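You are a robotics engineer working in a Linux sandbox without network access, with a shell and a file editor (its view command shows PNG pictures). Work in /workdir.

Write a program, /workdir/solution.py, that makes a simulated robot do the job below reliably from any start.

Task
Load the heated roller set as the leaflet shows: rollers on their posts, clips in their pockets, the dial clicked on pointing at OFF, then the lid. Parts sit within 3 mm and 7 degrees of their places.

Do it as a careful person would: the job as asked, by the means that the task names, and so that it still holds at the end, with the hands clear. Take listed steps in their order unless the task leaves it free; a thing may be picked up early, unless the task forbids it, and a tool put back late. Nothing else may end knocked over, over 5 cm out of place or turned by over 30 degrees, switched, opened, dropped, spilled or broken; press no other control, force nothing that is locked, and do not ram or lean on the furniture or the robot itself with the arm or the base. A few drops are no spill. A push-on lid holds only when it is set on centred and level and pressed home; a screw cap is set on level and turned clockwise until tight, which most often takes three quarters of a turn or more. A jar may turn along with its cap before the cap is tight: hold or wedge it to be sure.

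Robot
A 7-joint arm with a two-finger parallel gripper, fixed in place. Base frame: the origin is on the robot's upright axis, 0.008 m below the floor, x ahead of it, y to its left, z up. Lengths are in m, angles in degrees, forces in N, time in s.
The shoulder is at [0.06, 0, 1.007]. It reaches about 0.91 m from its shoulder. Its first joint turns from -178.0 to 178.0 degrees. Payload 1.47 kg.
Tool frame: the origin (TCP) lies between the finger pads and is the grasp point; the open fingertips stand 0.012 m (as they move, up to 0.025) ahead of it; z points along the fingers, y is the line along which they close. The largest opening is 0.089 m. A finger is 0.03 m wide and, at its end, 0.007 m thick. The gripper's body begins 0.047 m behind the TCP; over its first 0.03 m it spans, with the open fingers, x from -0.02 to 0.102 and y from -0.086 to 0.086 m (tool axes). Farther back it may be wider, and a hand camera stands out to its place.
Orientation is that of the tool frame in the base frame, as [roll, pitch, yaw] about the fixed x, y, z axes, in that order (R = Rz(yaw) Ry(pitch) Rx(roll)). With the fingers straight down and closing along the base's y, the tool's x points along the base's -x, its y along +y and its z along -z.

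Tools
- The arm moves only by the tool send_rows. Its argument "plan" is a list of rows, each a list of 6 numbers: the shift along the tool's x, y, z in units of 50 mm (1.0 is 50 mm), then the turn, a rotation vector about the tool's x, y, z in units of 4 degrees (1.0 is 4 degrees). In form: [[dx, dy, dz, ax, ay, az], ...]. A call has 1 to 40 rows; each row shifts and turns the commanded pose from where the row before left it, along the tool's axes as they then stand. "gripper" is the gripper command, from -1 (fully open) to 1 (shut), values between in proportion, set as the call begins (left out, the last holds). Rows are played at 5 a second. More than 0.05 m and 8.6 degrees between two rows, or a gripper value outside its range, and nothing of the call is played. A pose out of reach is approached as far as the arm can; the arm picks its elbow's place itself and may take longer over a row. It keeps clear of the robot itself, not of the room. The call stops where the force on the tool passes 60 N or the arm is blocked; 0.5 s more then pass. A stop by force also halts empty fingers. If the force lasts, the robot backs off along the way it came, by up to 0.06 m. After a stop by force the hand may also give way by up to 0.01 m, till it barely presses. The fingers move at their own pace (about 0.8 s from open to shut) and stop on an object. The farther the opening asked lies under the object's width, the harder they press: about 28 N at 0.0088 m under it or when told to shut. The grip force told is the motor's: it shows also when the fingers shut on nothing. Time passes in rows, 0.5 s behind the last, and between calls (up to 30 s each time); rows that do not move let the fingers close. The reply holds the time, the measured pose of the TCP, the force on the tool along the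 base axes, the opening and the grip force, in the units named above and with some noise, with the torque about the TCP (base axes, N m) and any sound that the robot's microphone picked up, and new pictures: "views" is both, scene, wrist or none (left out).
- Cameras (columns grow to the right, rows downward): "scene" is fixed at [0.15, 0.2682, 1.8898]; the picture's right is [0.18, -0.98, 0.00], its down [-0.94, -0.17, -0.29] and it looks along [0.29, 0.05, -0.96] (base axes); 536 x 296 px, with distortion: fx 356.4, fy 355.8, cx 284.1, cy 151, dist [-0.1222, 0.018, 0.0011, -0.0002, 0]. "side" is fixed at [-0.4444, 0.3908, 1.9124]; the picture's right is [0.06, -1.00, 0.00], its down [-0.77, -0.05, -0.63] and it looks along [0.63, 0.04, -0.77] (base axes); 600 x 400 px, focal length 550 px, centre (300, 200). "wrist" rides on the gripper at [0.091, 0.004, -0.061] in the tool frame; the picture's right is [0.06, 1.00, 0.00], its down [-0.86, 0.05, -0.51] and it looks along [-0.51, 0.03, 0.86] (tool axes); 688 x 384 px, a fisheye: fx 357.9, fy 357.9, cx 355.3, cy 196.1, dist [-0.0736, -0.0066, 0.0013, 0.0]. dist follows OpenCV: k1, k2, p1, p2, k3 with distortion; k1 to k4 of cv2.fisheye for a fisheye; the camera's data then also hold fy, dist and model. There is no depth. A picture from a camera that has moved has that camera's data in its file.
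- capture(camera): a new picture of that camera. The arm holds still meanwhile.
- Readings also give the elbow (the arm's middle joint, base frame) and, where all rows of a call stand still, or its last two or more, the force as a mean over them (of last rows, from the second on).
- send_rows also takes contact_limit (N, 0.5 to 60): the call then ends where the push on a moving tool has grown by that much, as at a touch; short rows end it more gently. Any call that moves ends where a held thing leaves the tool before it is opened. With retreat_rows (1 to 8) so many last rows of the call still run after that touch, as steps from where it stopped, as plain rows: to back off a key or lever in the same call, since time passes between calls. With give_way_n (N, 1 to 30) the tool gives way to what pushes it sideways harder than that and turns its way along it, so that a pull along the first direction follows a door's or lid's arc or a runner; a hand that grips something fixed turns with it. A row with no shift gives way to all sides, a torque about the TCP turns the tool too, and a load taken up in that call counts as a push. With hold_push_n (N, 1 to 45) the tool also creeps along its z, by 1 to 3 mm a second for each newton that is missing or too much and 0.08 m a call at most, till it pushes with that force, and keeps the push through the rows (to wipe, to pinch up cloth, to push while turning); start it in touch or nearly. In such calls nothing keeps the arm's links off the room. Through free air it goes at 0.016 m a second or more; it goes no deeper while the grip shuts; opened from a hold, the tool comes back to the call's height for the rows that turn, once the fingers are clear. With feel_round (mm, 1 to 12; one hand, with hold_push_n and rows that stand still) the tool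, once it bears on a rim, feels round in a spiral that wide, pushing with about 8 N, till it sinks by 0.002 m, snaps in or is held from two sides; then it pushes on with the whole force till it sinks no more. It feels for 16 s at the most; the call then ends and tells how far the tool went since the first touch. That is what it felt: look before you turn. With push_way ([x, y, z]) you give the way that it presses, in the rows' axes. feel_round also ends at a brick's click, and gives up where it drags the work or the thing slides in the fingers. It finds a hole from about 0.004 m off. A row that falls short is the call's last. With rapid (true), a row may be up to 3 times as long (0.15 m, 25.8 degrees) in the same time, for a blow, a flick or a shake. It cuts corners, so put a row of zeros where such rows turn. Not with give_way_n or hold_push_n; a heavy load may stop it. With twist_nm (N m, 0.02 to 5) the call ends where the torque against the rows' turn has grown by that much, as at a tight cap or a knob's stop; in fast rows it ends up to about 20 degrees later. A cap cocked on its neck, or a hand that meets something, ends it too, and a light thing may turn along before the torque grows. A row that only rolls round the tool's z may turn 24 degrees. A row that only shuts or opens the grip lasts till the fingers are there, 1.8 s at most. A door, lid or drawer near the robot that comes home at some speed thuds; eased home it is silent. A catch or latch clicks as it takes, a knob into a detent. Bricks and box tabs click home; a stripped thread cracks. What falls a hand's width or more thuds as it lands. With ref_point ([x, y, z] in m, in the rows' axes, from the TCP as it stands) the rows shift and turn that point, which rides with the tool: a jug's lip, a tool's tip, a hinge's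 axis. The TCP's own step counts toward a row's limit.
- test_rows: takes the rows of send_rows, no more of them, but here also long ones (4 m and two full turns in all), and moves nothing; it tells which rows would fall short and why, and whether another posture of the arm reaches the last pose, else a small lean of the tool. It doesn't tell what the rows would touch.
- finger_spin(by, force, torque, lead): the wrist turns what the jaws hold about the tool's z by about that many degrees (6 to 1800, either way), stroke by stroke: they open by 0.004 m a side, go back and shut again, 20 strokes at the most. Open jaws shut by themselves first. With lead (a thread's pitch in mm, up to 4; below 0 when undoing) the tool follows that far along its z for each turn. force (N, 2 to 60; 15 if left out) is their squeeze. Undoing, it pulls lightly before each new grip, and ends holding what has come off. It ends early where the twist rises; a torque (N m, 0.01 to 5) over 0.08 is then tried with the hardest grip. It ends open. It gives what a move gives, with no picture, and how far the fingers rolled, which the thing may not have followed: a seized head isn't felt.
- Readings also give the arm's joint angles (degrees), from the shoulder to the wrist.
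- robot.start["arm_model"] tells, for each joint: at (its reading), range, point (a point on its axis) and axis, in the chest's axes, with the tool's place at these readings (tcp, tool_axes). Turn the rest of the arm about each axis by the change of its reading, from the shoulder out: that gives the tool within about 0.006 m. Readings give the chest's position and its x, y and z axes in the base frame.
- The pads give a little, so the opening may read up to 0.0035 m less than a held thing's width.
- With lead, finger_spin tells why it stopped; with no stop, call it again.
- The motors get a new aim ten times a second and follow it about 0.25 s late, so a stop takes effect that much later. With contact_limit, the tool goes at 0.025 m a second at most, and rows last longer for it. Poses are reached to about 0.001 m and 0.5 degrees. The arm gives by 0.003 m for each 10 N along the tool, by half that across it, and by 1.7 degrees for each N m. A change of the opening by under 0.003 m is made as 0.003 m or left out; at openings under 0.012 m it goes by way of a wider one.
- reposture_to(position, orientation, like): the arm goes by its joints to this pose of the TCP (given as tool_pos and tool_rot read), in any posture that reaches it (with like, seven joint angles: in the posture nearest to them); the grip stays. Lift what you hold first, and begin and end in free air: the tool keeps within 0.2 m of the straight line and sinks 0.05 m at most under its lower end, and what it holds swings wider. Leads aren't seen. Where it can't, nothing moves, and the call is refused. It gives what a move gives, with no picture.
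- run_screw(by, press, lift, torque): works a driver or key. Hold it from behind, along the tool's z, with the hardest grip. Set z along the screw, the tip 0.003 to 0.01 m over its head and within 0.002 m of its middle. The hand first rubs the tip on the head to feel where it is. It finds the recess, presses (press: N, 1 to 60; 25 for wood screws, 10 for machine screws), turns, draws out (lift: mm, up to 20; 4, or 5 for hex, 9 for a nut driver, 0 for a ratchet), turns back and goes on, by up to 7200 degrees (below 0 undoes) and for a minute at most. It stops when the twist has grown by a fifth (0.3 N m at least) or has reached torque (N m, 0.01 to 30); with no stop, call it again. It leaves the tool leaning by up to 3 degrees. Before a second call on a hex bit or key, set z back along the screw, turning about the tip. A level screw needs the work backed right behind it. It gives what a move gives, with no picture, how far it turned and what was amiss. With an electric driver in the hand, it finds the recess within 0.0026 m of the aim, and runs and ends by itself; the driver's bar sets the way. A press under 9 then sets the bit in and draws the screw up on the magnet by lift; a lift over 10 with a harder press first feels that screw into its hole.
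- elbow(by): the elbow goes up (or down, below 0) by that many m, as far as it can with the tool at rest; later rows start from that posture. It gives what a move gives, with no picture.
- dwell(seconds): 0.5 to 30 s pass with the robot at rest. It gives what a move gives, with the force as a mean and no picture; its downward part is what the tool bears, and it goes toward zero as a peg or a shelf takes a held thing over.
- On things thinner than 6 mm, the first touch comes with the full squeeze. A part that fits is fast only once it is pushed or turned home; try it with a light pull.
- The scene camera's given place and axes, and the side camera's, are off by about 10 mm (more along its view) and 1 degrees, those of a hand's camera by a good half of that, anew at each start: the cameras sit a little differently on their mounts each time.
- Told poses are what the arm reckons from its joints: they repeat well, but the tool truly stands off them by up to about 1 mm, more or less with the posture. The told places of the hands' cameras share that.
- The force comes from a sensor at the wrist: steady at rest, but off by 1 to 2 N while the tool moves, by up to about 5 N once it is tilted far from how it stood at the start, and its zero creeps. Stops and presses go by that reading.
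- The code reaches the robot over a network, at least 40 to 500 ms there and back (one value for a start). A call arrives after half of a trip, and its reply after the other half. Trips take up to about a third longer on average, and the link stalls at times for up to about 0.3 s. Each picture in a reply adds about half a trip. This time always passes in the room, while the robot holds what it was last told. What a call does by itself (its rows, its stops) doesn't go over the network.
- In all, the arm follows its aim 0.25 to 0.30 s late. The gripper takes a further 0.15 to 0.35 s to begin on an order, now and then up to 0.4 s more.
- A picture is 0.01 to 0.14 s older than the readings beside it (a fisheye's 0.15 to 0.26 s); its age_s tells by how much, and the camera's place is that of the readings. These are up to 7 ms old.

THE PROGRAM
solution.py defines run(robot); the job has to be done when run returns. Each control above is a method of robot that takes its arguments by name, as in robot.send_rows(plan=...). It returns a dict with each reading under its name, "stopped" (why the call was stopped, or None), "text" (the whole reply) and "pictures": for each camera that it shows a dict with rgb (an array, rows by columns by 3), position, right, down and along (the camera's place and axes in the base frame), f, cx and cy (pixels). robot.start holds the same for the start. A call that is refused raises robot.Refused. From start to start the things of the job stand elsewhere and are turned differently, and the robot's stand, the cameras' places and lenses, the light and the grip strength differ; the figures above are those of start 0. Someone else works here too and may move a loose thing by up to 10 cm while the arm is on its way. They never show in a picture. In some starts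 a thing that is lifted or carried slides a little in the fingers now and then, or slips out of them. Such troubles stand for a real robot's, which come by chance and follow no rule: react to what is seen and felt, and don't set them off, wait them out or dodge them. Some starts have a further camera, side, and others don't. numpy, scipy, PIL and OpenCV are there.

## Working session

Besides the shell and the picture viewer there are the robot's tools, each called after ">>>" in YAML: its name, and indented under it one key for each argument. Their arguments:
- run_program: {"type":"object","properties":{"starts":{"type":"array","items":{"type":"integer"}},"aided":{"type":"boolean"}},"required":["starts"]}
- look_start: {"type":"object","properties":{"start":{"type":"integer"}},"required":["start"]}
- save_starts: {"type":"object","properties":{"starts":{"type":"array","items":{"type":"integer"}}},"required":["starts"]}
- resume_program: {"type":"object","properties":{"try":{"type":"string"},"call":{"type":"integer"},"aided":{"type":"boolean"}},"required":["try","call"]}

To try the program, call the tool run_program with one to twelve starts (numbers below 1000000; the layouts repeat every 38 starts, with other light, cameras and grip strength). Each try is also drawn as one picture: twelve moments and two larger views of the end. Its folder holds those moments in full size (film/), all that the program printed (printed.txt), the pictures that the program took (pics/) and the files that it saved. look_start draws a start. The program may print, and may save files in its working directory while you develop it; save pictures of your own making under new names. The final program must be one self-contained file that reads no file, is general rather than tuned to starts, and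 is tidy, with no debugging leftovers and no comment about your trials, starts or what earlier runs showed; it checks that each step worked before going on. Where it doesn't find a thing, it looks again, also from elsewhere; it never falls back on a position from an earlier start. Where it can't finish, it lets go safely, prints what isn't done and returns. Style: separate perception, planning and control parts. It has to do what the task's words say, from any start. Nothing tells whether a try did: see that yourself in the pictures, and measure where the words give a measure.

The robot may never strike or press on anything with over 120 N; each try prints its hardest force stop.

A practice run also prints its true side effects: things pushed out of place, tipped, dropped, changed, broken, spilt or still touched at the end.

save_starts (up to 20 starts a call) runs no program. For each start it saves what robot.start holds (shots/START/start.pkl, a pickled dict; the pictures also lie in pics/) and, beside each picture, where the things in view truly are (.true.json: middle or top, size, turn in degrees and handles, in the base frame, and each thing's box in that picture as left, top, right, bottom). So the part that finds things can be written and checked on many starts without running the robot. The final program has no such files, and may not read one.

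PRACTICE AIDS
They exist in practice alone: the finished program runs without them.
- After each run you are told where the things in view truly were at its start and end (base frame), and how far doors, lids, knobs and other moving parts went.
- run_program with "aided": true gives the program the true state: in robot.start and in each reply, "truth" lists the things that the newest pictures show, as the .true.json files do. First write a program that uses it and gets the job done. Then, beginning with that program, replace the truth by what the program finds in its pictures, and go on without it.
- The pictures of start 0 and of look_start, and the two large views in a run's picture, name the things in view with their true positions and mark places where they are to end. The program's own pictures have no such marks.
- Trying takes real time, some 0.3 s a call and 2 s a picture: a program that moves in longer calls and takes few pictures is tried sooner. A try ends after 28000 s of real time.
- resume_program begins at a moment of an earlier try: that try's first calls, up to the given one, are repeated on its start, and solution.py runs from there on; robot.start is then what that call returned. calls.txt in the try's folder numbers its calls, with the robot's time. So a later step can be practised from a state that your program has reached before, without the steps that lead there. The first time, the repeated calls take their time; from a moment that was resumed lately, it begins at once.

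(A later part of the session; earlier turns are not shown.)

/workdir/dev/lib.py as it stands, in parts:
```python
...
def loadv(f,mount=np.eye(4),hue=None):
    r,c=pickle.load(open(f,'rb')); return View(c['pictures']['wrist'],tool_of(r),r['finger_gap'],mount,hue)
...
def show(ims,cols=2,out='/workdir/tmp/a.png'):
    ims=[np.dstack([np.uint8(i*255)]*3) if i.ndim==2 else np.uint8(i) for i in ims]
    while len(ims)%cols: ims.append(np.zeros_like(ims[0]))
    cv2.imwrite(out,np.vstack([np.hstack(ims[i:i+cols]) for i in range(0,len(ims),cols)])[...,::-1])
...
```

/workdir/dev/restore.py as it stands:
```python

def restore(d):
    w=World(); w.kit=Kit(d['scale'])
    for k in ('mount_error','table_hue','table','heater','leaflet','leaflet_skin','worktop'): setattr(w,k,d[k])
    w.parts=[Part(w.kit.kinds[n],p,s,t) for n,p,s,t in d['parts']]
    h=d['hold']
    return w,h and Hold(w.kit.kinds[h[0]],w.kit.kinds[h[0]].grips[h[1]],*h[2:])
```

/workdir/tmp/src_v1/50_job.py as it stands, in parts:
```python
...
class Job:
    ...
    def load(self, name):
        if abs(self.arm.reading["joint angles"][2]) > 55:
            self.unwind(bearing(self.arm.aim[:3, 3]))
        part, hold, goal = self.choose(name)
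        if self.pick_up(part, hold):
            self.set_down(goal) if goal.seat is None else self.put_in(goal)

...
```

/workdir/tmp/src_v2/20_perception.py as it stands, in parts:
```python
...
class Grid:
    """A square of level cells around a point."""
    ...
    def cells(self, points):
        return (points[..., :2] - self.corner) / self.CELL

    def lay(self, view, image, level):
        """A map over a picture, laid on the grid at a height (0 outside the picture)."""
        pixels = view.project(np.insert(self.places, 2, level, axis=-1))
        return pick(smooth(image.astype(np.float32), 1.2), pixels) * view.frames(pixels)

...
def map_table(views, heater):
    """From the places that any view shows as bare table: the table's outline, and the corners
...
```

View /workdir/runs/018_start100/film.png

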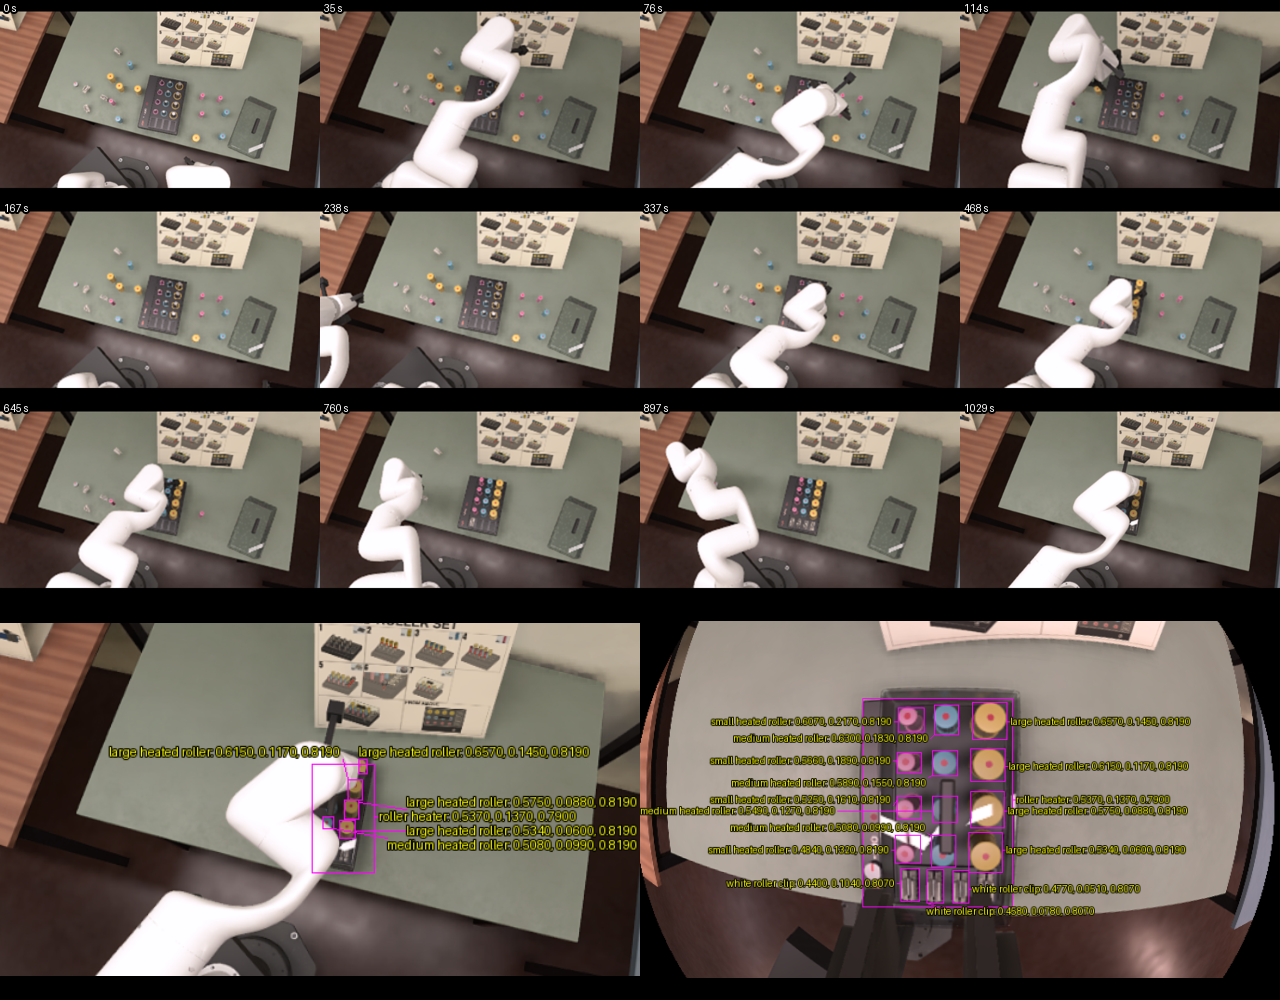

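```bash
cd /workdir && cat tmp/bias.py; for s in 77 78 80 100; do echo == $s; grep -v '^   ' runs/018_start$s/log.txt | grep -B9 -A1 -E '^ felt' | grep -vE 'picture' | sed 's/q=\[[^]]*\]//; s/stopped in row/ST/; s/gap=.*g=[0-9.]*//; s/the force on the tool.*//' | cut -c1-150 | head -22; done
```

```text
exec(open('/workdir/dev/lib.py').read())
import re,collections
np.set_printoptions(precision=2)
for run in sorted(sum([glob.glob(f'runs/{a}') for a in sys.argv[1:]],[])):
    D=collections.defaultdict(list)
    for l in open(f'{run}/log.txt'):
        if l.startswith(' choose'): name=l.split()[1]; name='roller' if name in ROLLER_RADII else name
        m=re.search(r' r=(\[.*?\])',l)
        if m: R=Rotation.from_euler('xyz',eval(m[1]),degrees=True).as_matrix(); R=turn(Z,heading(R[:,0]))
        v=[np.array(x.split(),float) for x in re.findall(r'\[([-0-9. ]*)\]',l)]
        if l.startswith(' mouth') and 'False' in l: D[name,'pos'].append((R.T@v[0])[:2]); D[name,'F'].append((R.T@v[1])[:2])
        if l.startswith(' felt'): D[name,'felt'].append((R.T@v[0])[:2])
        if l.startswith(' held'): D[name,'held'].append(v[0])
        if l.startswith(' seated'): D[name,'seated'].append(v[0][:2])
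        if l.startswith(' heater') and name=='roller': D[name,'hz'].append(v[0][2:])
    for n in ('roller','clip','dial','lid'):
        s=' '.join(f'{k[1]}={np.median(a,0)}' for k,a in D.items() if k[0]==n)
        if s and n in os.environ.get('K',n): print(run[5:],n,s)
== 77
 held #51 s=1.00 d=[ 1.21 -0.27 -2.4 ] e=[-0.   -0.18 -0.  ]
 heater #51 s=0.98 d=[ 0.82  0.77 -1.75] e=[-0.25  0.1  -0.03]
  #52 t=90.1 send5 {'contact_limit': 3} p=[0.6081, 0.3069, 0.9047] r=[-179.9, -0.4, 34.7] F=[0.1, -0.1, -0.6]    
  #53 t=90.9 send1 {'contact_limit': 3} p=[0.6084, 0.3068, 0.9024] r=[-179.9, 0.1, 35.3] F=[0.0, -0.4, -0.6]    
  #54 t=91.7 send1 {'contact_limit': 3} p=[0.6078, 0.3064, 0.8996] r=[179.6, -0.4, 34.7] F=[0.3, 0.2, -0.9]    
  #55 t=93.5 send8 {'contact_limit': 3} p=[0.6086, 0.3067, 0.895] r=[-179.9, -0.4, 34.8] F=[0.0, 0.4, -0.9]   ST 6: 
 mouth [ 0.53 -0.23 -1.41] [ 0.   0.4 -0.9] (0, 0)
  #56 t=101.0 send2 {'feel_round': 4, 'hold_push_n': 6} p=[0.6074, 0.3067, 0.8541] r=[-180.0, -0.8, 34.8] F=[-0.51, -0.13, 2.51]   ST 2: it sank and b
 felt [-0.23  0.31 -0.1 ] ol's z of: [180.0, -200.0] the tool went since the first touch: [-0.0013, -0.0007, 0.0] chest position: [-0.0, -0.0, 1.007] 
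 down -0.12 [-0.51 -0.13  2.51]
--
 held #347 s=1.00 d=[-0.09  0.08 -0.22] e=[ 0.   -0.05 -0.  ]
 pointed #347 s=1.00 d=[0.02 0.04 0.  ] e=[ 0.01 -0.   -0.67]
 heater #347 s=0.96 d=[ 0.03 -0.24 -0.64] e=[-0.21 -0.06 -0.11]
  #348 t=620.5 send2 {'contact_limit': 3} p=[0.6772, 0.0821, 0.8349] r=[-179.8, -1.0, 70.4] F=[-0.3, -1.1, 0.1]    
  #349 t=621.3 send1 {'contact_limit': 3} p=[0.6767, 0.0829, 0.8312] r=[179.8, -0.7, 69.9] F=[-0.1, -0.8, -0.2]    
  #350 t=622.1 send1 {'contact_limit': 3} p=[0.6765, 0.0831, 0.8283] r=[179.9, -1.5, 70.4] F=[-0.2, -0.5, -0.1]    
  #351 t=623.7 send8 {'contact_limit': 3} p=[0.677, 0.082, 0.825] r=[180.0, -1.3, 70.1] F=[-0.5, -0.8, 0.0]   ST 5: 
 mouth [-0.49  0.33 -0.3 ] [-0.5 -0.8  0. ] (0, 0)
  #352 t=626.6 send2 {'feel_round': 4, 'hold_push_n': 6} p=[0.6767, 0.0822, 0.8189] r=[179.8, -1.4, 70.1] F=[-1.55, -1.0, 4.56]   ST 2: it sank and be
 felt [-0.   -0.34  0.17] s z of: [260.0, -140.0] the tool went since the first touch: [-0.0005, 0.0002, -0.0062] chest position: [-0.0, -0.0, 1.007] 
 down 0.15 [-1.55 -1.    4.56]
== 78
 held #119 s=0.99 d=[ 0.2  -0.2  -0.85] e=[ 0.   -0.34 -0.  ]
 heater #119 s=0.99 d=[-0.77  0.11  0.34] e=[-0.04 -0.23 -0.  ]
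  #120 t=264.5 send5 {'contact_limit': 3} p=[0.4615, -0.128, 0.9051] r=[179.9, -0.5, -19.0] F=[-0.2, -0.6, -0.1]    
  #121 t=265.6 send1 {'contact_limit': 3} p=[0.4613, -0.1268, 0.903] r=[179.9, -0.5, -19.0] F=[-0.2, -0.2, 0.2]    
  #122 t=266.8 send1 {'contact_limit': 3} p=[0.4606, -0.1286, 0.8986] r=[-179.8, 0.1, -19.0] F=[-0.3, -0.4, -0.2]    
  #123 t=268.8 send8 {'contact_limit': 3} p=[0.4608, -0.1275, 0.8947] r=[-180.0, -0.7, -19.0] F=[0.6, -0.2, -0.5]   ST 6: 
 mouth [ 0.16 -0.06 -1.51] [ 0.6 -0.2 -0.5] (0, 0)
  #124 t=290.4 send2 {'feel_round': 4, 'hold_push_n': 6} p=[0.4616, -0.1278, 0.8508] r=[-179.7, -0.4, -19.1] F=[-0.03, -0.24, 4.57]    {'the tool went
 felt [0.75 0.16 0.4 ] es: [-27.8, 0.8, 10.0, 137.1, 0.2, 41.7, 1.3] elbow: [0.1141, -0.0179, 1.299] joints allow a turn about the tool's z of: [170.0
 down 0.4 [-0.03 -0.24  4.57]
== 80
 held #85 s=0.98 d=[ 0.91  0.25 -0.37] e=[-0.    0.66 -0.  ]
 heater #85 s=0.98 d=[-0.48  0.06  0.07] e=[ 0.02  0.09 -0.06]
  #86 t=151.7 send5 {'contact_limit': 3} p=[0.516, 0.3674, 0.9037] r=[-179.8, 0.3, -4.2] F=[0.5, 0.1, -0.6]    
  #87 t=152.5 send1 {'contact_limit': 3} p=[0.5161, 0.3678, 0.9016] r=[179.8, 0.7, -4.2] F=[0.4, 0.0, -0.4]    
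  #88 t=153.3 send1 {'contact_limit': 3} p=[0.5159, 0.3685, 0.8973] r=[-179.8, 1.1, -3.7] F=[0.9, 0.1, -0.7]    
  #89 t=155.4 send8 {'contact_limit': 3} p=[0.5156, 0.368, 0.8917] r=[180.0, 0.5, -3.7] F=[1.3, 0.6, -0.6]   ST 7: 
 mouth [-0.21 -0.01 -3.17] [ 1.3  0.6 -0.6] (0, 0)
  #90 t=173.4 send2 {'feel_round': 4, 'hold_push_n': 6} p=[0.5094, 0.3616, 0.8506] r=[-179.9, 0.1, -4.7] F=[0.63, 0.54, 4.24]    {'the tool went since
 felt [-5.87 -6.17 -0.56] .5, 27.4, 4.9, 99.9, -2.7, 52.7, 45.2] elbow: [0.207, 0.1071, 1.2431] joints allow a turn about the tool's z of: [140.0, -25
 down -0.56 [0.63 0.54 4.24]
--
 held #197 s=0.96 d=[ 0.63  0.3  -0.4 ] e=[-0.    0.25  0.  ]
 heater #197 s=0.99 d=[-0.09  0.06  0.36] e=[0.02 0.02 0.03]
  #198 t=363.7 send5 {'contact_limit': 3} p=[0.5339, 0.2255, 0.9037] r=[-179.7, 0.1, 24.3] F=[0.9, 0.7, -0.6]    
  #199 t=364.5 send1 {'contact_limit': 3} p=[0.5339, 0.226, 0.901] r=[179.7, 0.4, 23.8] F=[0.6, 0.6, -0.9]    
  #200 t=365.3 send1 {'contact_limit': 3} p=[0.535, 0.2249, 0.898] r=[-179.8, 0.5, 24.3] F=[0.7, 0.6, -0.6]    
  #201 t=367.4 send8 {'contact_limit': 3} p=[0.5345, 0.2253, 0.8926] r=[-179.9, 0.3, 24.3] F=[2.1, 1.0, -1.0]   ST 7: 
 mouth [ 0.41  0.06 -2.31] [ 2.1  1.  -1. ] (0, 0)
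  #202 t=387.6 send2 {'feel_round': 4, 'hold_push_n': 6} p=[0.5346, 0.2252, 0.851] r=[-179.7, 0.3, 24.4] F=[0.69, 1.54, 4.2]    {'the tool went since 
 felt [ 0.37 -0.1  -0.21] 14.5, 19.0, 11.6, 113.0, -4.6, 48.8, 4.1] elbow: [0.197, 0.0461, 1.2668] joints allow a turn about the tool's z of: [180.0, 
 down -0.2 [0.69 1.54 4.2 ]
== 100
 held #180 s=0.99 d=[-0.06  0.43  0.47] e=[0.   0.43 0.  ]
 heater #180 s=0.99 d=[ 0.03 -0.01  0.35] e=[ 0.04 -0.02 -0.02]
  #181 t=363.9 send5 {'contact_limit': 3} p=[0.5769, 0.0895, 0.9044] r=[180.0, 0.7, 7.4] F=[-0.5, -0.2, 0.1]    
  #182 t=364.9 send1 {'contact_limit': 3} p=[0.5761, 0.0904, 0.9008] r=[179.9, 0.1, 7.4] F=[-0.7, -0.1, 0.4]    
  #183 t=365.9 send1 {'contact_limit': 3} p=[0.5769, 0.0893, 0.8987] r=[180.0, 0.8, 7.4] F=[-0.4, -0.4, 0.3]    
  #184 t=368.2 send8 {'contact_limit': 3} p=[0.5773, 0.0896, 0.8937] r=[179.8, 0.3, 7.4] F=[-0.3, -0.4, 0.2]   ST 8: 
 mouth [ 0.23 -0.73 -1.84] [-0.3 -0.4  0.2] (0, 0)
  #185 t=376.9 send2 {'feel_round': 4, 'hold_push_n': 6} p=[0.5746, 0.0884, 0.8527] r=[179.8, -0.1, 7.3] F=[-1.3, -0.96, 3.69]   ST 2: it sank and bea
 felt [-1.65 -1.6  -0.92]  of: [180.0, -210.0] the tool went since the first touch: [-0.0024, -0.0009, -0.0001] chest position: [-0.0001, 0.0, 1.007] 
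 down -0.92 [-1.3  -0.96  3.69]
--
 held #350 s=0.98 d=[ 0.25  0.38 -0.42] e=[-0.    0.21 -0.  ]
 heater #350 s=0.94 d=[0.72 0.07 0.45] e=[0.04 0.08 0.06]
  #351 t=701.0 send5 {'contact_limit': 3} p=[0.607, 0.2183, 0.9031] r=[180.0, 0.5, -15.2] F=[-1.2, -0.5, -0.2]    
  #352 t=702.0 send1 {'contact_limit': 3} p=[0.6058, 0.2176, 0.9011] r=[179.7, 0.1, -15.2] F=[-1.2, -0.4, -0.2]    
  #353 t=703.0 send1 {'contact_limit': 3} p=[0.6075, 0.2174, 0.8975] r=[-180.0, 0.5, -15.7] F=[-1.1, -0.6, -0.2]    
  #354 t=705.1 send8 {'contact_limit': 3} p=[0.6071, 0.2177, 0.8934] r=[-179.8, 0.1, -15.2] F=[-1.3, -1.0, -0.6]   ST 7: 
 mouth [ 0.51  0.08 -1.33] [-1.3 -1.  -0.6] (0, 0)
  #355 t=712.7 send2 {'feel_round': 4, 'hold_push_n': 6} p=[0.6058, 0.2168, 0.8525] r=[-179.5, -0.5, -15.5] F=[-1.92, -0.83, 2.64]   ST 2: it sank and
 felt [-0.05 -0.77 -0.3 ] z of: [140.0, -240.0] the tool went since the first touch: [-0.0014, -0.0005, 0.0001] chest position: [-0.0002, 0.0, 1.007] 
 down -0.31 [-1.92 -0.83  2.64]
--
```

```bash
cd /workdir && cat > tmp/t.py <<'E'
exec(open('/workdir/dev/lib.py').read())
d='runs/018_start100'
m,H,sc,hue,wt,lf=pickle.load(open(d+'/cal.pkl','rb'))
fs=sorted(glob.glob(d+'/p0*.pkl'))[:10]
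vs=[loadv(f,m,hue) for f in fs]
print(hue,[v.table_hue for v in vs]); print(lf, map_table(vs,H)[1])
near=Grid(H[:3,3],.7); seen=np.max([near.lay(v,v.maps['table'],H[2,3]+.004) for v in vs],axis=0)
im=np.dstack([np.uint8(seen*255)]*3)
for c in near.cells(lf): cv2.circle(im,tuple(c.astype(int)),2,(255,0,0),-1)
im=np.pad(cv2.resize(im,(384,384)),((0,0),(0,304),(0,0)))
show([vs[3].rgb,vs[3].maps['table'],vs[2].rgb,vs[2].maps['table'],vs[4].maps['table'],im])
E
python tmp/t.py
```

```text
[0.062 0.097] [array([0.062, 0.096], dtype=float32), array([0.062, 0.095], dtype=float32), array([0.064, 0.099], dtype=float32), array([0.065, 0.098], dtype=float32), array([0.062, 0.098], dtype=float32), array([0.062, 0.096], dtype=float32), array([0.064, 0.098], dtype=float32), array([0.063, 0.097], dtype=float32), array([0.062, 0.097], dtype=float32), array([0.062, 0.098], dtype=float32)]
[[0.926 0.911 0.747]
 [0.926 0.911 0.755]
 [1.079 0.92  1.023]
 [1.124 0.923 0.747]
 [0.954 0.48  0.747]
 [0.954 0.48  0.755]
 [1.107 0.49  1.023]
 [1.152 0.493 0.747]] [[0.736 0.837 0.747]
 [0.736 0.837 0.756]
 [0.863 0.929 1.031]
 [0.901 0.957 0.747]
 [0.997 0.477 0.747]
 [0.997 0.477 0.756]
 [1.125 0.57  1.031]
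 [1.162 0.597 0.747]]
```

View /workdir/tmp/a.png

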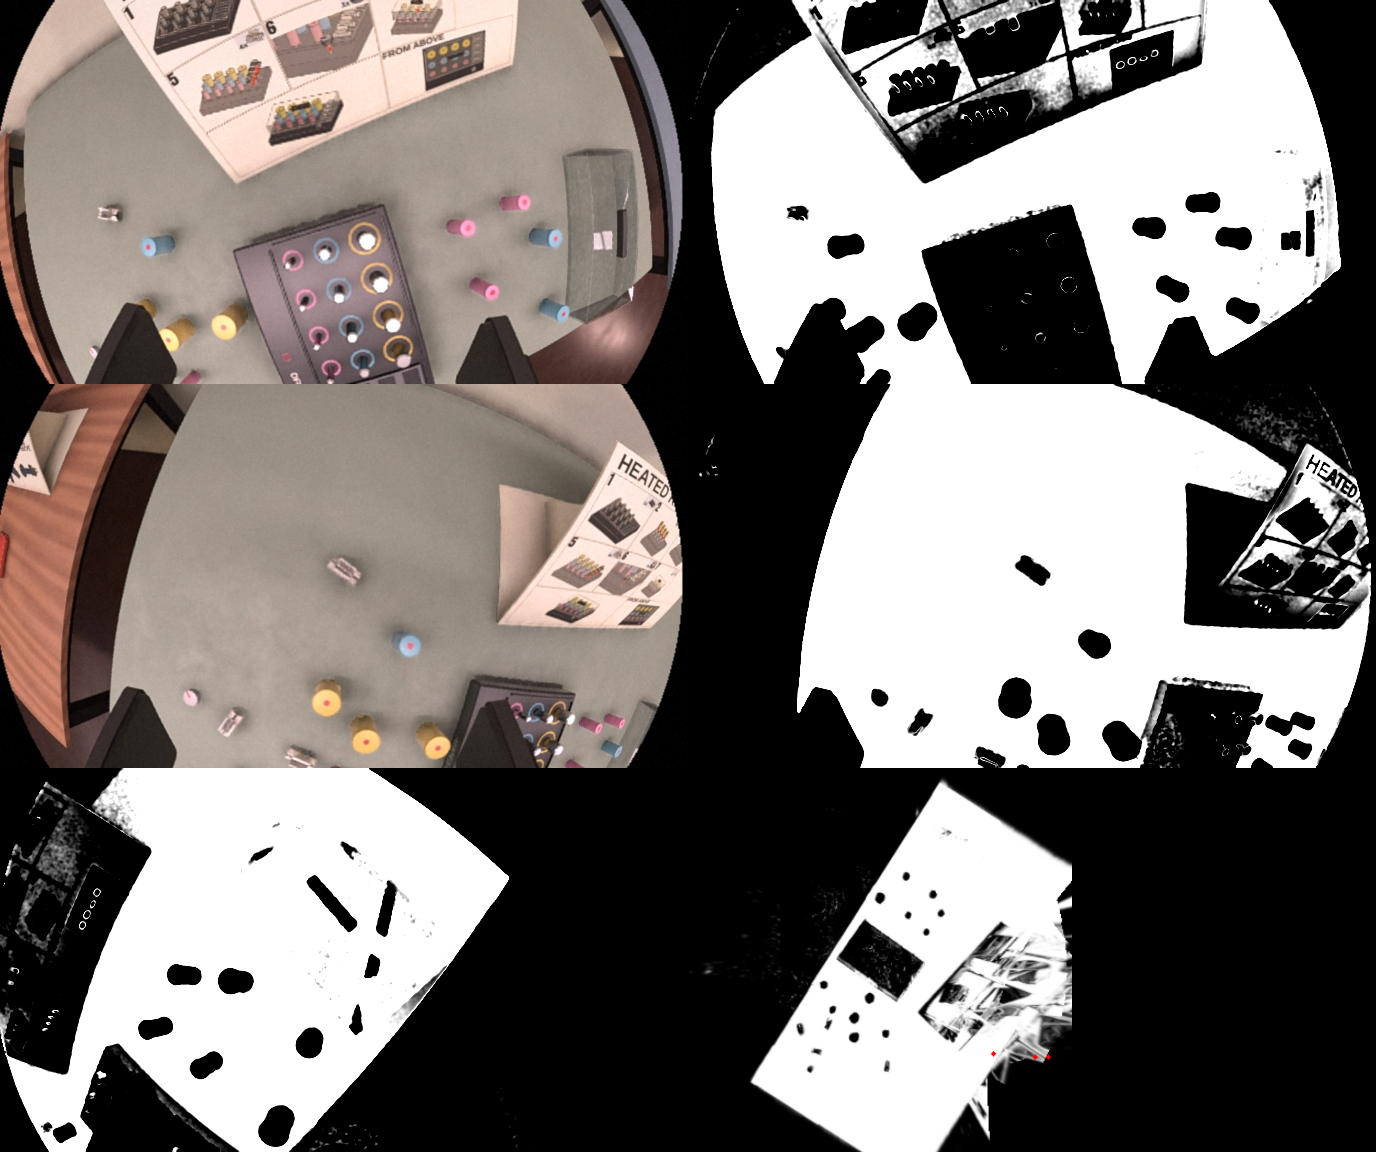

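```bash
cd /workdir && wc -l src/* && cat src/00_head.py src/10_model.py
```

```text
   110 src/00_head.py
   319 src/10_model.py
   409 src/20_perception.py
   495 src/25_world.py
    79 src/30_reach.py
   304 src/35_plan.py
   320 src/40_control.py
   206 src/50_job.py
  2242 total
"""Loads a heated roller set: rollers, clips, dial and lid, in the leaflet's order.

Parts of this file: geometry, the model of the set, perception, planning, control, the job.
Lengths are in metres, angles in degrees, and poses are 4 x 4 matrices in the base frame.
"""
import contextlib
import functools
import heapq
import itertools
from dataclasses import dataclass

import cv2
import numpy as np
from scipy.ndimage import (binary_dilation, gaussian_filter, gaussian_filter1d, map_coordinates,
                           maximum_filter1d)
from scipy.optimize import least_squares
from scipy.spatial import ConvexHull
from scipy.spatial.transform import Rotation


class Setback(Exception):
    """A step did not work out; the job looks again, first at `place`, and retries."""

    def __init__(self, reason, place=None):
        super().__init__(reason)
        self.place = place


# ======================================================================================
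# Geometry
# ======================================================================================

MM = 0.001
X, Y, Z = np.eye(3)


def unit(v):
    v = np.asarray(v, float)
    return v / (np.linalg.norm(v, axis=-1, keepdims=True) + 1e-12)


def length(v):
    return np.linalg.norm(v, axis=-1)


def wrap(angle, period=360.0):
    return (angle + period / 2) % period - period / 2


def heading(v):
    return float(np.degrees(np.arctan2(v[1], v[0])))


def toward(angle):
    return np.array([np.cos(np.radians(angle)), np.sin(np.radians(angle)), 0.0])


def turn(axis, angle):
    """Rotation matrix about an axis."""
    return cv2.Rodrigues(np.asarray(axis, float) * np.radians(angle))[0]


def swing(a, b):
    """The shortest rotation that takes direction a to direction b."""
    axis = np.cross(a, b)
    if length(axis) < 1e-9:
        axis = np.cross(a, X if abs(a[0]) < 0.9 else Y)
    return turn(unit(axis), angle_between(a, b))


def angle_between(a, b):
    return float(np.degrees(np.arccos(np.clip(unit(a) @ unit(b), -1, 1))))


def rotation_vector(rotation):
    return Rotation.from_matrix(rotation).as_rotvec(degrees=True)


def pose(rotation=np.eye(3), position=(0, 0, 0)):
    result = np.eye(4)
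    result[:3, :3], result[:3, 3] = rotation, position
    return result


def inverse(p):
    return pose(p[:3, :3].T, -p[:3, :3].T @ p[:3, 3])


def apply(p, points):
    return np.asarray(points) @ p[:3, :3].T + p[:3, 3]


def shifted(p, offset):
    return pose(p[:3, :3], p[:3, 3] + offset)


def turned_about(point, rotation):
    """The motion that rotates about a point."""
    return pose(rotation, point - rotation @ point)


def small_motion(step):
    """The pose for three shifts in millimetres and a rotation vector in degrees."""
    return pose(turn(step[3:6], 1.0), np.asarray(step[:3]) * MM)


def ramp(value, low, high):
    return np.clip((value - low) / (high - low), 0, 1)


# ======================================================================================
# The model of the set (millimetres at nominal size; the true size is measured at each start)
# ======================================================================================

ROLLER_RADII = {"large": 18.0, "medium": 14.0, "small": 11.0}
ROLLER_PAINTS = {"large": "yellow", "medium": "blue", "small": "pink"}
ROLLER_HEIGHT = 63.0
POST_RADII = {"large": 10.0, "medium": 7.0, "small": 4.7}
POST_ROWS = {"large": 66.0, "medium": 16.0, "small": -28.0}
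POST_COLUMNS = (-110.0, -57.0, -4.0, 49.0)
POST_HEIGHT = 45.0
DECK = 46.0
POCKET_COLUMN, POCKET_ROWS = 106.0, (72.0, 38.0, 4.0, -30.0)
SHAFT, LID_MIDDLE = (90.2, -81.0), (0.0, 21.0)
LAMP, LETTER_O, OFF_TICK = (16.5, -81.0), (48.0, -81.0), (73.6, -81.0)
LID_TOP, HANDLE_TOP = 77.4, 98.6
LEAFLET_SECTION = ((0, 0), (0, 0.02), (0.355, 0.64), (0.46, 0))  # in widths of the leaflet
ORDER = ("large", "medium", "small", "clip", "dial", "lid")


def box(xs, ys, zs):
    return np.array(list(itertools.product(xs, ys, zs)), float)


def disc(size, height, middle=(0, 0), sides=32):
    return np.array([toward(a) * size + (*middle, height) for a in np.arange(sides) * 360 / sides])


def oblong(half_x, half_y, height, middle):
    return np.array([(1, -1, 0), (1, 1, 0), (-1, 1, 0), (-1, -1, 0)]) * (half_x, half_y, 0) + (
        *middle, height)


def drum(size, low, high, middle=(0, 0), sides=32):
    return np.vstack([disc(size, z, middle, sides) for z in (low, high)])


def prism(xs, section):
    return np.array([(x, y, z) for x in xs for y, z in section], float)


def bevelled(half_x, half_y, low, high, bevel):
    x, y = half_x - bevel, half_y - bevel
    return np.vstack([box((-half_x, half_x), (-y, y), (low + bevel, high - bevel)),
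                      box((-x, x), (-half_y, half_y), (low + bevel, high - bevel)),
                      box((-x, x), (-y, y), (low, high))])


def skin(corner_sets, spacing):
    """Points all over the faces of convex bodies, but for their undersides."""
    points = []
    for corners in corner_sets:
        hull = ConvexHull(corners)
        for triangle in corners[hull.simplices[hull.equations[:, 2] > -0.99]]:
            count = int(length(triangle - np.roll(triangle, 1, axis=0)).max() / spacing) + 1
            i, j = np.triu_indices(count + 1)
            points.append(np.stack([i, j - i, count - j], axis=1) @ triangle / count)
    points = np.vstack(points)
    points = points[np.argsort(-points[:, 2])]
    return points[np.unique((points / spacing).round(), axis=0, return_index=True)[1]]


class Solids:
    """Convex bodies, each given by the planes of its faces."""

    def __init__(self, planes):
        self.planes = list(planes)
        self.stack = np.vstack(self.planes)
        self.firsts = np.cumsum([0] + [len(p) for p in self.planes[:-1]])

    @classmethod
    def around(cls, corner_sets):
        return cls(np.unique(ConvexHull(c).equations.round(7), axis=0) for c in corner_sets)

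    @classmethod
    def joined(cls, groups):
        return cls(p for group in groups for p in group.planes)

    def at(self, place):
        back = inverse(place)
        return Solids(p @ back for p in self.planes)

    def grown(self, margin):
        return Solids(p - (0, 0, 0, margin) for p in self.planes)

    def distance(self, points):
        """For each point, at most its distance from the nearest body (below 0 inside)."""
        heights = points @ self.stack[:, :3].T + self.stack[:, 3]
        return np.maximum.reduceat(heights, self.firsts, axis=1).min(axis=1)

    def entries(self, eye, points):
        """Where each ray enters each body, as a share of the way to its point (inf: never)."""
        rates = (points - eye) @ self.stack[:, :3].T + 1e-12
        shares = -(self.stack[:, :3] @ eye + self.stack[:, 3]) / rates
        enter = np.maximum.reduceat(np.where(rates < 0, shares, 0), self.firsts, axis=1)
        leave = np.minimum.reduceat(np.where(rates > 0, shares, np.inf), self.firsts, axis=1)
        return np.where(enter < leave, enter, np.inf)


class Shape:
    """How a thing looks: points on the edges of its convex pieces and of its printed marks."""

    def __init__(self, pieces, marks, scale, spacing=2.0, above=-1.0, lines=()):
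        """`lines`: edges (start, end, normal) of tinted faces that show from one side only."""
        rows = []

        def add(a, b, faces, outward, paint, is_mark, step):
            count = max(1, round(length(b - a) / step))
            for share in (np.arange(count) + 0.5) / count:
                rows.append((a + (b - a) * share, unit(b - a), faces, unit(outward), paint, is_mark))

        for corners, paint in pieces:
            hull = ConvexHull(corners)
            for i, j in itertools.product(range(len(hull.simplices) * bool(paint)), range(3)):
                faces = hull.equations[[i, hull.neighbors[i, j]], :3]
                if i < hull.neighbors[i, j] and faces[0] @ faces[1] < 0.9999:
                    a, b = corners[np.delete(hull.simplices[i], j)]
                    if max(a[2], b[2]) > above:
                        add(a, b, faces, faces.sum(axis=0), paint, False, spacing)
        for border, paint in marks:
            for a, b in zip(border, np.roll(border, -1, axis=0)):
                add(a, b, np.array([Z, -Z]), np.cross(b - a, Z), paint, True, min(spacing, 2.0))
        for a, b, normal in lines:
            add(a, b, np.array([normal, -Z]), np.cross(b - a, normal), "tinted", True, spacing)
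        self.points, self.tangents, self.faces, self.outward, self.paints, self.is_mark = (
            np.array(column) for column in zip(*rows))
        self.points *= scale * MM
        self.corners = [corners * scale * MM for corners, _ in pieces]
        self.solids = Solids.around(self.corners)
        self.piece_paints = np.array([paint or "" for _, paint in pieces])

    def outline(self, eye):
        """Indices of the edge points that show from `eye` (given in the thing's own frame)."""
        sight = self.points - eye
        index = np.flatnonzero(np.einsum("nfk,nk->nf", self.faces, sight).prod(axis=1) < 0)
        points, sight = self.points[index], sight[index]
        aside = unit(np.cross(self.tangents[index], sight))
        aside *= np.sign((aside * self.outward[index]).sum(axis=1))[:, None]
        entries = self.solids.entries(eye, points + aside * 0.004 * length(sight)[:, None])
        entries[:, self.piece_paints == "tinted"] = np.inf
        hidden = (entries < 1 - (2 * MM / length(sight))[:, None]).any(axis=1)
        alike = self.paints[index, None] == self.piece_paints
        merged = (np.isfinite(entries) & alike).any(axis=1) & ~self.is_mark[index]
        return index[~hidden & ~merged]


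@dataclass
class Grip:
    """A way to pinch a part: along `axis` (None: any diameter) at a height on the part, with
    the fingertips `depth` beyond that, and no lower than `floor` on the upright part."""
    axis: object
    height: float
    width: float
    depth: float
    floor: float = 0.0


@dataclass
class Kind:
    """A sort of part. Its frame has the origin under its middle and z up as it is fitted.

    Only the first of the `grips` serves for fitting it. It may sit in a seat at any of the
    `spins`, and meets the seat's rim at the height `mouth`. `rests` are the directions in its
    frame that can point up while it lies on the table.
    """
    name: str
    paint: str
    shape: Shape
    hull: list
    grips: list
    seats: list
    spins: tuple
    mouth: float
    rests: list

    def __post_init__(self):
        self.bulk = Solids.around(self.hull)
        self.corners = np.vstack(self.hull)
        self.skin = skin(self.hull, np.clip(np.ptp(self.corners) / 20, 0.004, 0.01))
        self.height = self.corners[:, 2].max()
        self.middle = Z * self.height / 2
        self.girth = length(self.corners[:, :2]).max()
        self.is_round = self.grips[0].axis is None
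        solid = self.hull[-1]
        self.core = 0.8 * skin([solid], np.ptp(solid, axis=0).max() / 5) + 0.2 * solid.mean(axis=0)

    def resting(self, rotation, middle, level):
        """The pose, so turned, with the middle over `middle` and the lowest point at `level`."""
        lowest = (self.corners @ rotation[2]).min()
        return pose(rotation, (*(middle - rotation @ self.middle)[:2], level - lowest))

    def rests_toward(self, side):
        """The rests; those of a round part turned about its axis toward a direction."""
        return [turn(Z, heading(side) * self.is_round) @ up for up in self.rests]

    def flipped(self, place, axis=Y):
        return place @ turned_about(self.middle, turn(axis, 180))


class Kit:
    """All things of the set at one size."""

    def __init__(self, scale):
        self.scale, self.mm = scale, scale * MM
        kinds = [self._roller(name) for name in ROLLER_RADII]
        self.kinds = {k.name: k for k in kinds + [self._clip(), self._dial(), self._lid()]}
        self._heaters = {}
        body, *fixtures = self.heater().corners
        self.heater_skin = np.vstack([skin([body], 0.008), skin(fixtures, 0.005)])

    def heater(self, loaded=()):
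        """The heater's shape with rollers on the given (kind, seat number) places."""
        key = frozenset(place for place in loaded if place[0] in ROLLER_RADII)
        if key not in self._heaters:
            self._heaters[key] = self._heater(key)
        return self._heaters[key]

    def _heater(self, loaded):
        fixtures = [box((79, 134), (-45.5, 87.5), (DECK, DECK + 9.4)),
                    drum(3.2, DECK, DECK + 9, SHAFT, 8)]
        marks = [(disc(5.2, DECK + 0.1, LAMP, 16), "red"), (disc(4.8, DECK, LETTER_O, 24), "white"),
                 (oblong(2.6, 1.5, DECK, OFF_TICK), "white")]
        marks += [(oblong(22.5, 11.3, DECK + 9.5, (POCKET_COLUMN, y)), "black") for y in POCKET_ROWS]
        for (name, y), (number, x) in itertools.product(POST_ROWS.items(), enumerate(POST_COLUMNS)):
            if (name, number) in loaded:
                fixtures.append(drum(ROLLER_RADII[name], DECK, DECK + ROLLER_HEIGHT, (x, y), 12))
                marks.append((disc(4.0, DECK + ROLLER_HEIGHT + 0.7, (x, y), 8), "red"))
            else:
                fixtures.append(drum(POST_RADII[name] + 0.5, DECK, DECK + POST_HEIGHT, (x, y), 10))
                outer, inner = (disc(ROLLER_RADII[name] + d, DECK, (x, y), 20) for d in (2.6, -1.45))
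                marks += [(outer, ROLLER_PAINTS[name]), (inner[::-1], ROLLER_PAINTS[name])]
        body = bevelled(144.4, 102.4, 2.0, DECK, 2.3)
        return Shape([(body, "black")] + [(c, None) for c in fixtures], marks, self.scale, 6.0, 8.0)

    def _seat(self, x, y, lift=0.0, yaw=0.0):
        return pose(turn(Z, yaw), np.array([x, y, DECK + lift]) * self.mm)

    def _roller(self, name):
        size, paint, top, mm = ROLLER_RADII[name], ROLLER_PAINTS[name], ROLLER_HEIGHT, self.mm
        pieces = [drum(size, 0.8, 2.5), drum(size - 0.85, 0, top), drum(size, top - 2.5, top)]
        return Kind(
            name, paint,
            Shape([(c, paint) for c in pieces], [(disc(4.0, top + 0.7, sides=16), "red")],
                  self.scale, 3.0),
            hull=[drum(size, 0, top, sides=16) * mm],
            grips=[Grip(None, height * mm, 2 * size * mm, 11 * mm) for height in (top - 9, 39, 24, 9)]
            + [Grip(Z, top / 2 * mm, top * mm, 8 * mm)],
            seats=[self._seat(x, POST_ROWS[name]) for x in POST_COLUMNS],
            spins=tuple(range(0, 360, 15)), mouth=POST_HEIGHT * mm, rests=[Z, X, -X, -Z])

    def _clip(self):
        mm, pieces = self.mm, []
        half = [prism((-12.8, 12.8), [(1.9, 21.5), (3.9, 20.9), (8.4, 36.1), (6.4, 36.7)]),
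                prism((-21.5, 21.5), [(1.5, 21), (2.6, 23.1), (9.8, 15.3), (8.2, 13.7)])]
        for x in np.linspace(-20.5, 20.5, 7):
            half.append(prism((x - 1, x + 1), [(8.0, 14.2), (9.8, 15.3), (10.5, 7.5), (8.6, 7.5)]))
            half.append(prism((x - 1, x + 1), [(8.6, 7.5), (10.5, 7.5), (8.5, 0.5), (7.0, 0.8)]))
        for side in (1, -1):
            pieces += [(c * (1, side, 1), "white") for c in half]
        pieces.append((box((-12.2, 12.2), (-2.2, 2.2), (21.5, 25)), "white"))
        section = [(side * y, z) for y, z in ((8.5, 0), (10.5, 7), (8.3, 36.5)) for side in (1, -1)]
        return Kind(
            "clip", "white", Shape(pieces, [], self.scale),
            hull=[prism((-22, 22), section) * mm],
            grips=[Grip(Y, 11 * mm, 21 * mm, 3 * mm, floor=2 * mm), Grip(X, 15 * mm, 44 * mm, 8 * mm)],
            seats=[self._seat(POCKET_COLUMN, y) for y in POCKET_ROWS],
            spins=(0, 180), mouth=10 * mm,
            rests=[Z, turn(X, 94) @ Z, turn(X, -94) @ Z, X, -X, -Z])

    def _dial(self):
        mm = self.mm
        pointer = oblong(5.6, 1.3, 15.7, (6.7, 0))
        return Kind(
            "dial", "grey",
            Shape([(drum(12.5, 0, 15), "grey")], [(pointer, "reddish")], self.scale, 1.0),
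            hull=[drum(12.5, 0, 15, sides=16) * mm],
            grips=[Grip(None, height * mm, 25 * mm, 6.5 * mm) for height in (10, 5)]
            + [Grip(Z, 7.5 * mm, 15 * mm, 6 * mm)],
            seats=[self._seat(*SHAFT, lift=2.0, yaw=180.0)],
            spins=(0,), mouth=7 * mm, rests=[Z, X, -X, -Z])

    def _lid(self):
        mm = self.mm
        cover = np.vstack([bevelled(140.7, 77.9, 0, LID_TOP, 1.5), oblong(140.7, 77.9, 0, (0, 0))])
        handle = bevelled(39.4, 7.6, LID_TOP, HANDLE_TOP, 2.0)
        low, high = (oblong(138.6, 75.4, height, (0, 0)) for height in (3.6, 71.9))
        inner_edges, floor = [], (LID_TOP + 1) * mm
        for i in range(4):
            inward = np.cross(Z, unit(low[i] - low[i - 1]))
            inner_edges += [(low[i], low[i - 1], inward), (high[i - 1], high[i], inward)]
        return Kind(
            "lid", "black",
            Shape([(handle, "black"), (cover, "tinted")], [], self.scale, lines=inner_edges),
            hull=[cover * mm, handle * mm],
            grips=[Grip(Y, (HANDLE_TOP - 7) * mm, 16 * mm, 9 * mm, floor),
                   Grip(X, (HANDLE_TOP - 7) * mm, 80 * mm, 9 * mm, floor)],
            seats=[self._seat(*LID_MIDDLE)], spins=(0, 180), mouth=6 * mm, rests=[Z])


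def finger_reach(gap):
    """How far the fingertips stand ahead of the TCP at this opening."""
    return 0.0115 + np.sqrt(0.055 ** 2 - (gap / 2 - 0.009) ** 2) - 0.042


def hand_pieces(gap):
    """Corners of the convex pieces of the gripper in the tool frame; the first two are fingers."""
    tip, pad = finger_reach(gap) / MM, gap / 2 / MM
    finger = np.vstack([box((-15, 15), (pad, pad + 7), (tip, tip - 40)),
                        box((-7, 7), (pad + 12,), (tip - 10, tip - 40))])
    knuckle = prism((-18, 18), [(pad, tip - 36), (pad + 18, tip - 36), (pad + 36, tip - 58),
                                (pad, tip - 58)])
    links = box((-20, 20), (-pad - 42, pad + 42), (tip - 58, -100))
    palm = box((-40, 40), (-60, 60), (-72, -150))
    camera = box((20, 112), (-32, 32), (-42, -110))
    wrist = box((-50, 50), (-50, 50), (-150, -290))
    pairs = [piece * (1, side, 1) for piece in (finger, knuckle) for side in (1, -1)]
    return [piece * MM for piece in pairs + [links, palm, camera, wrist]]
```

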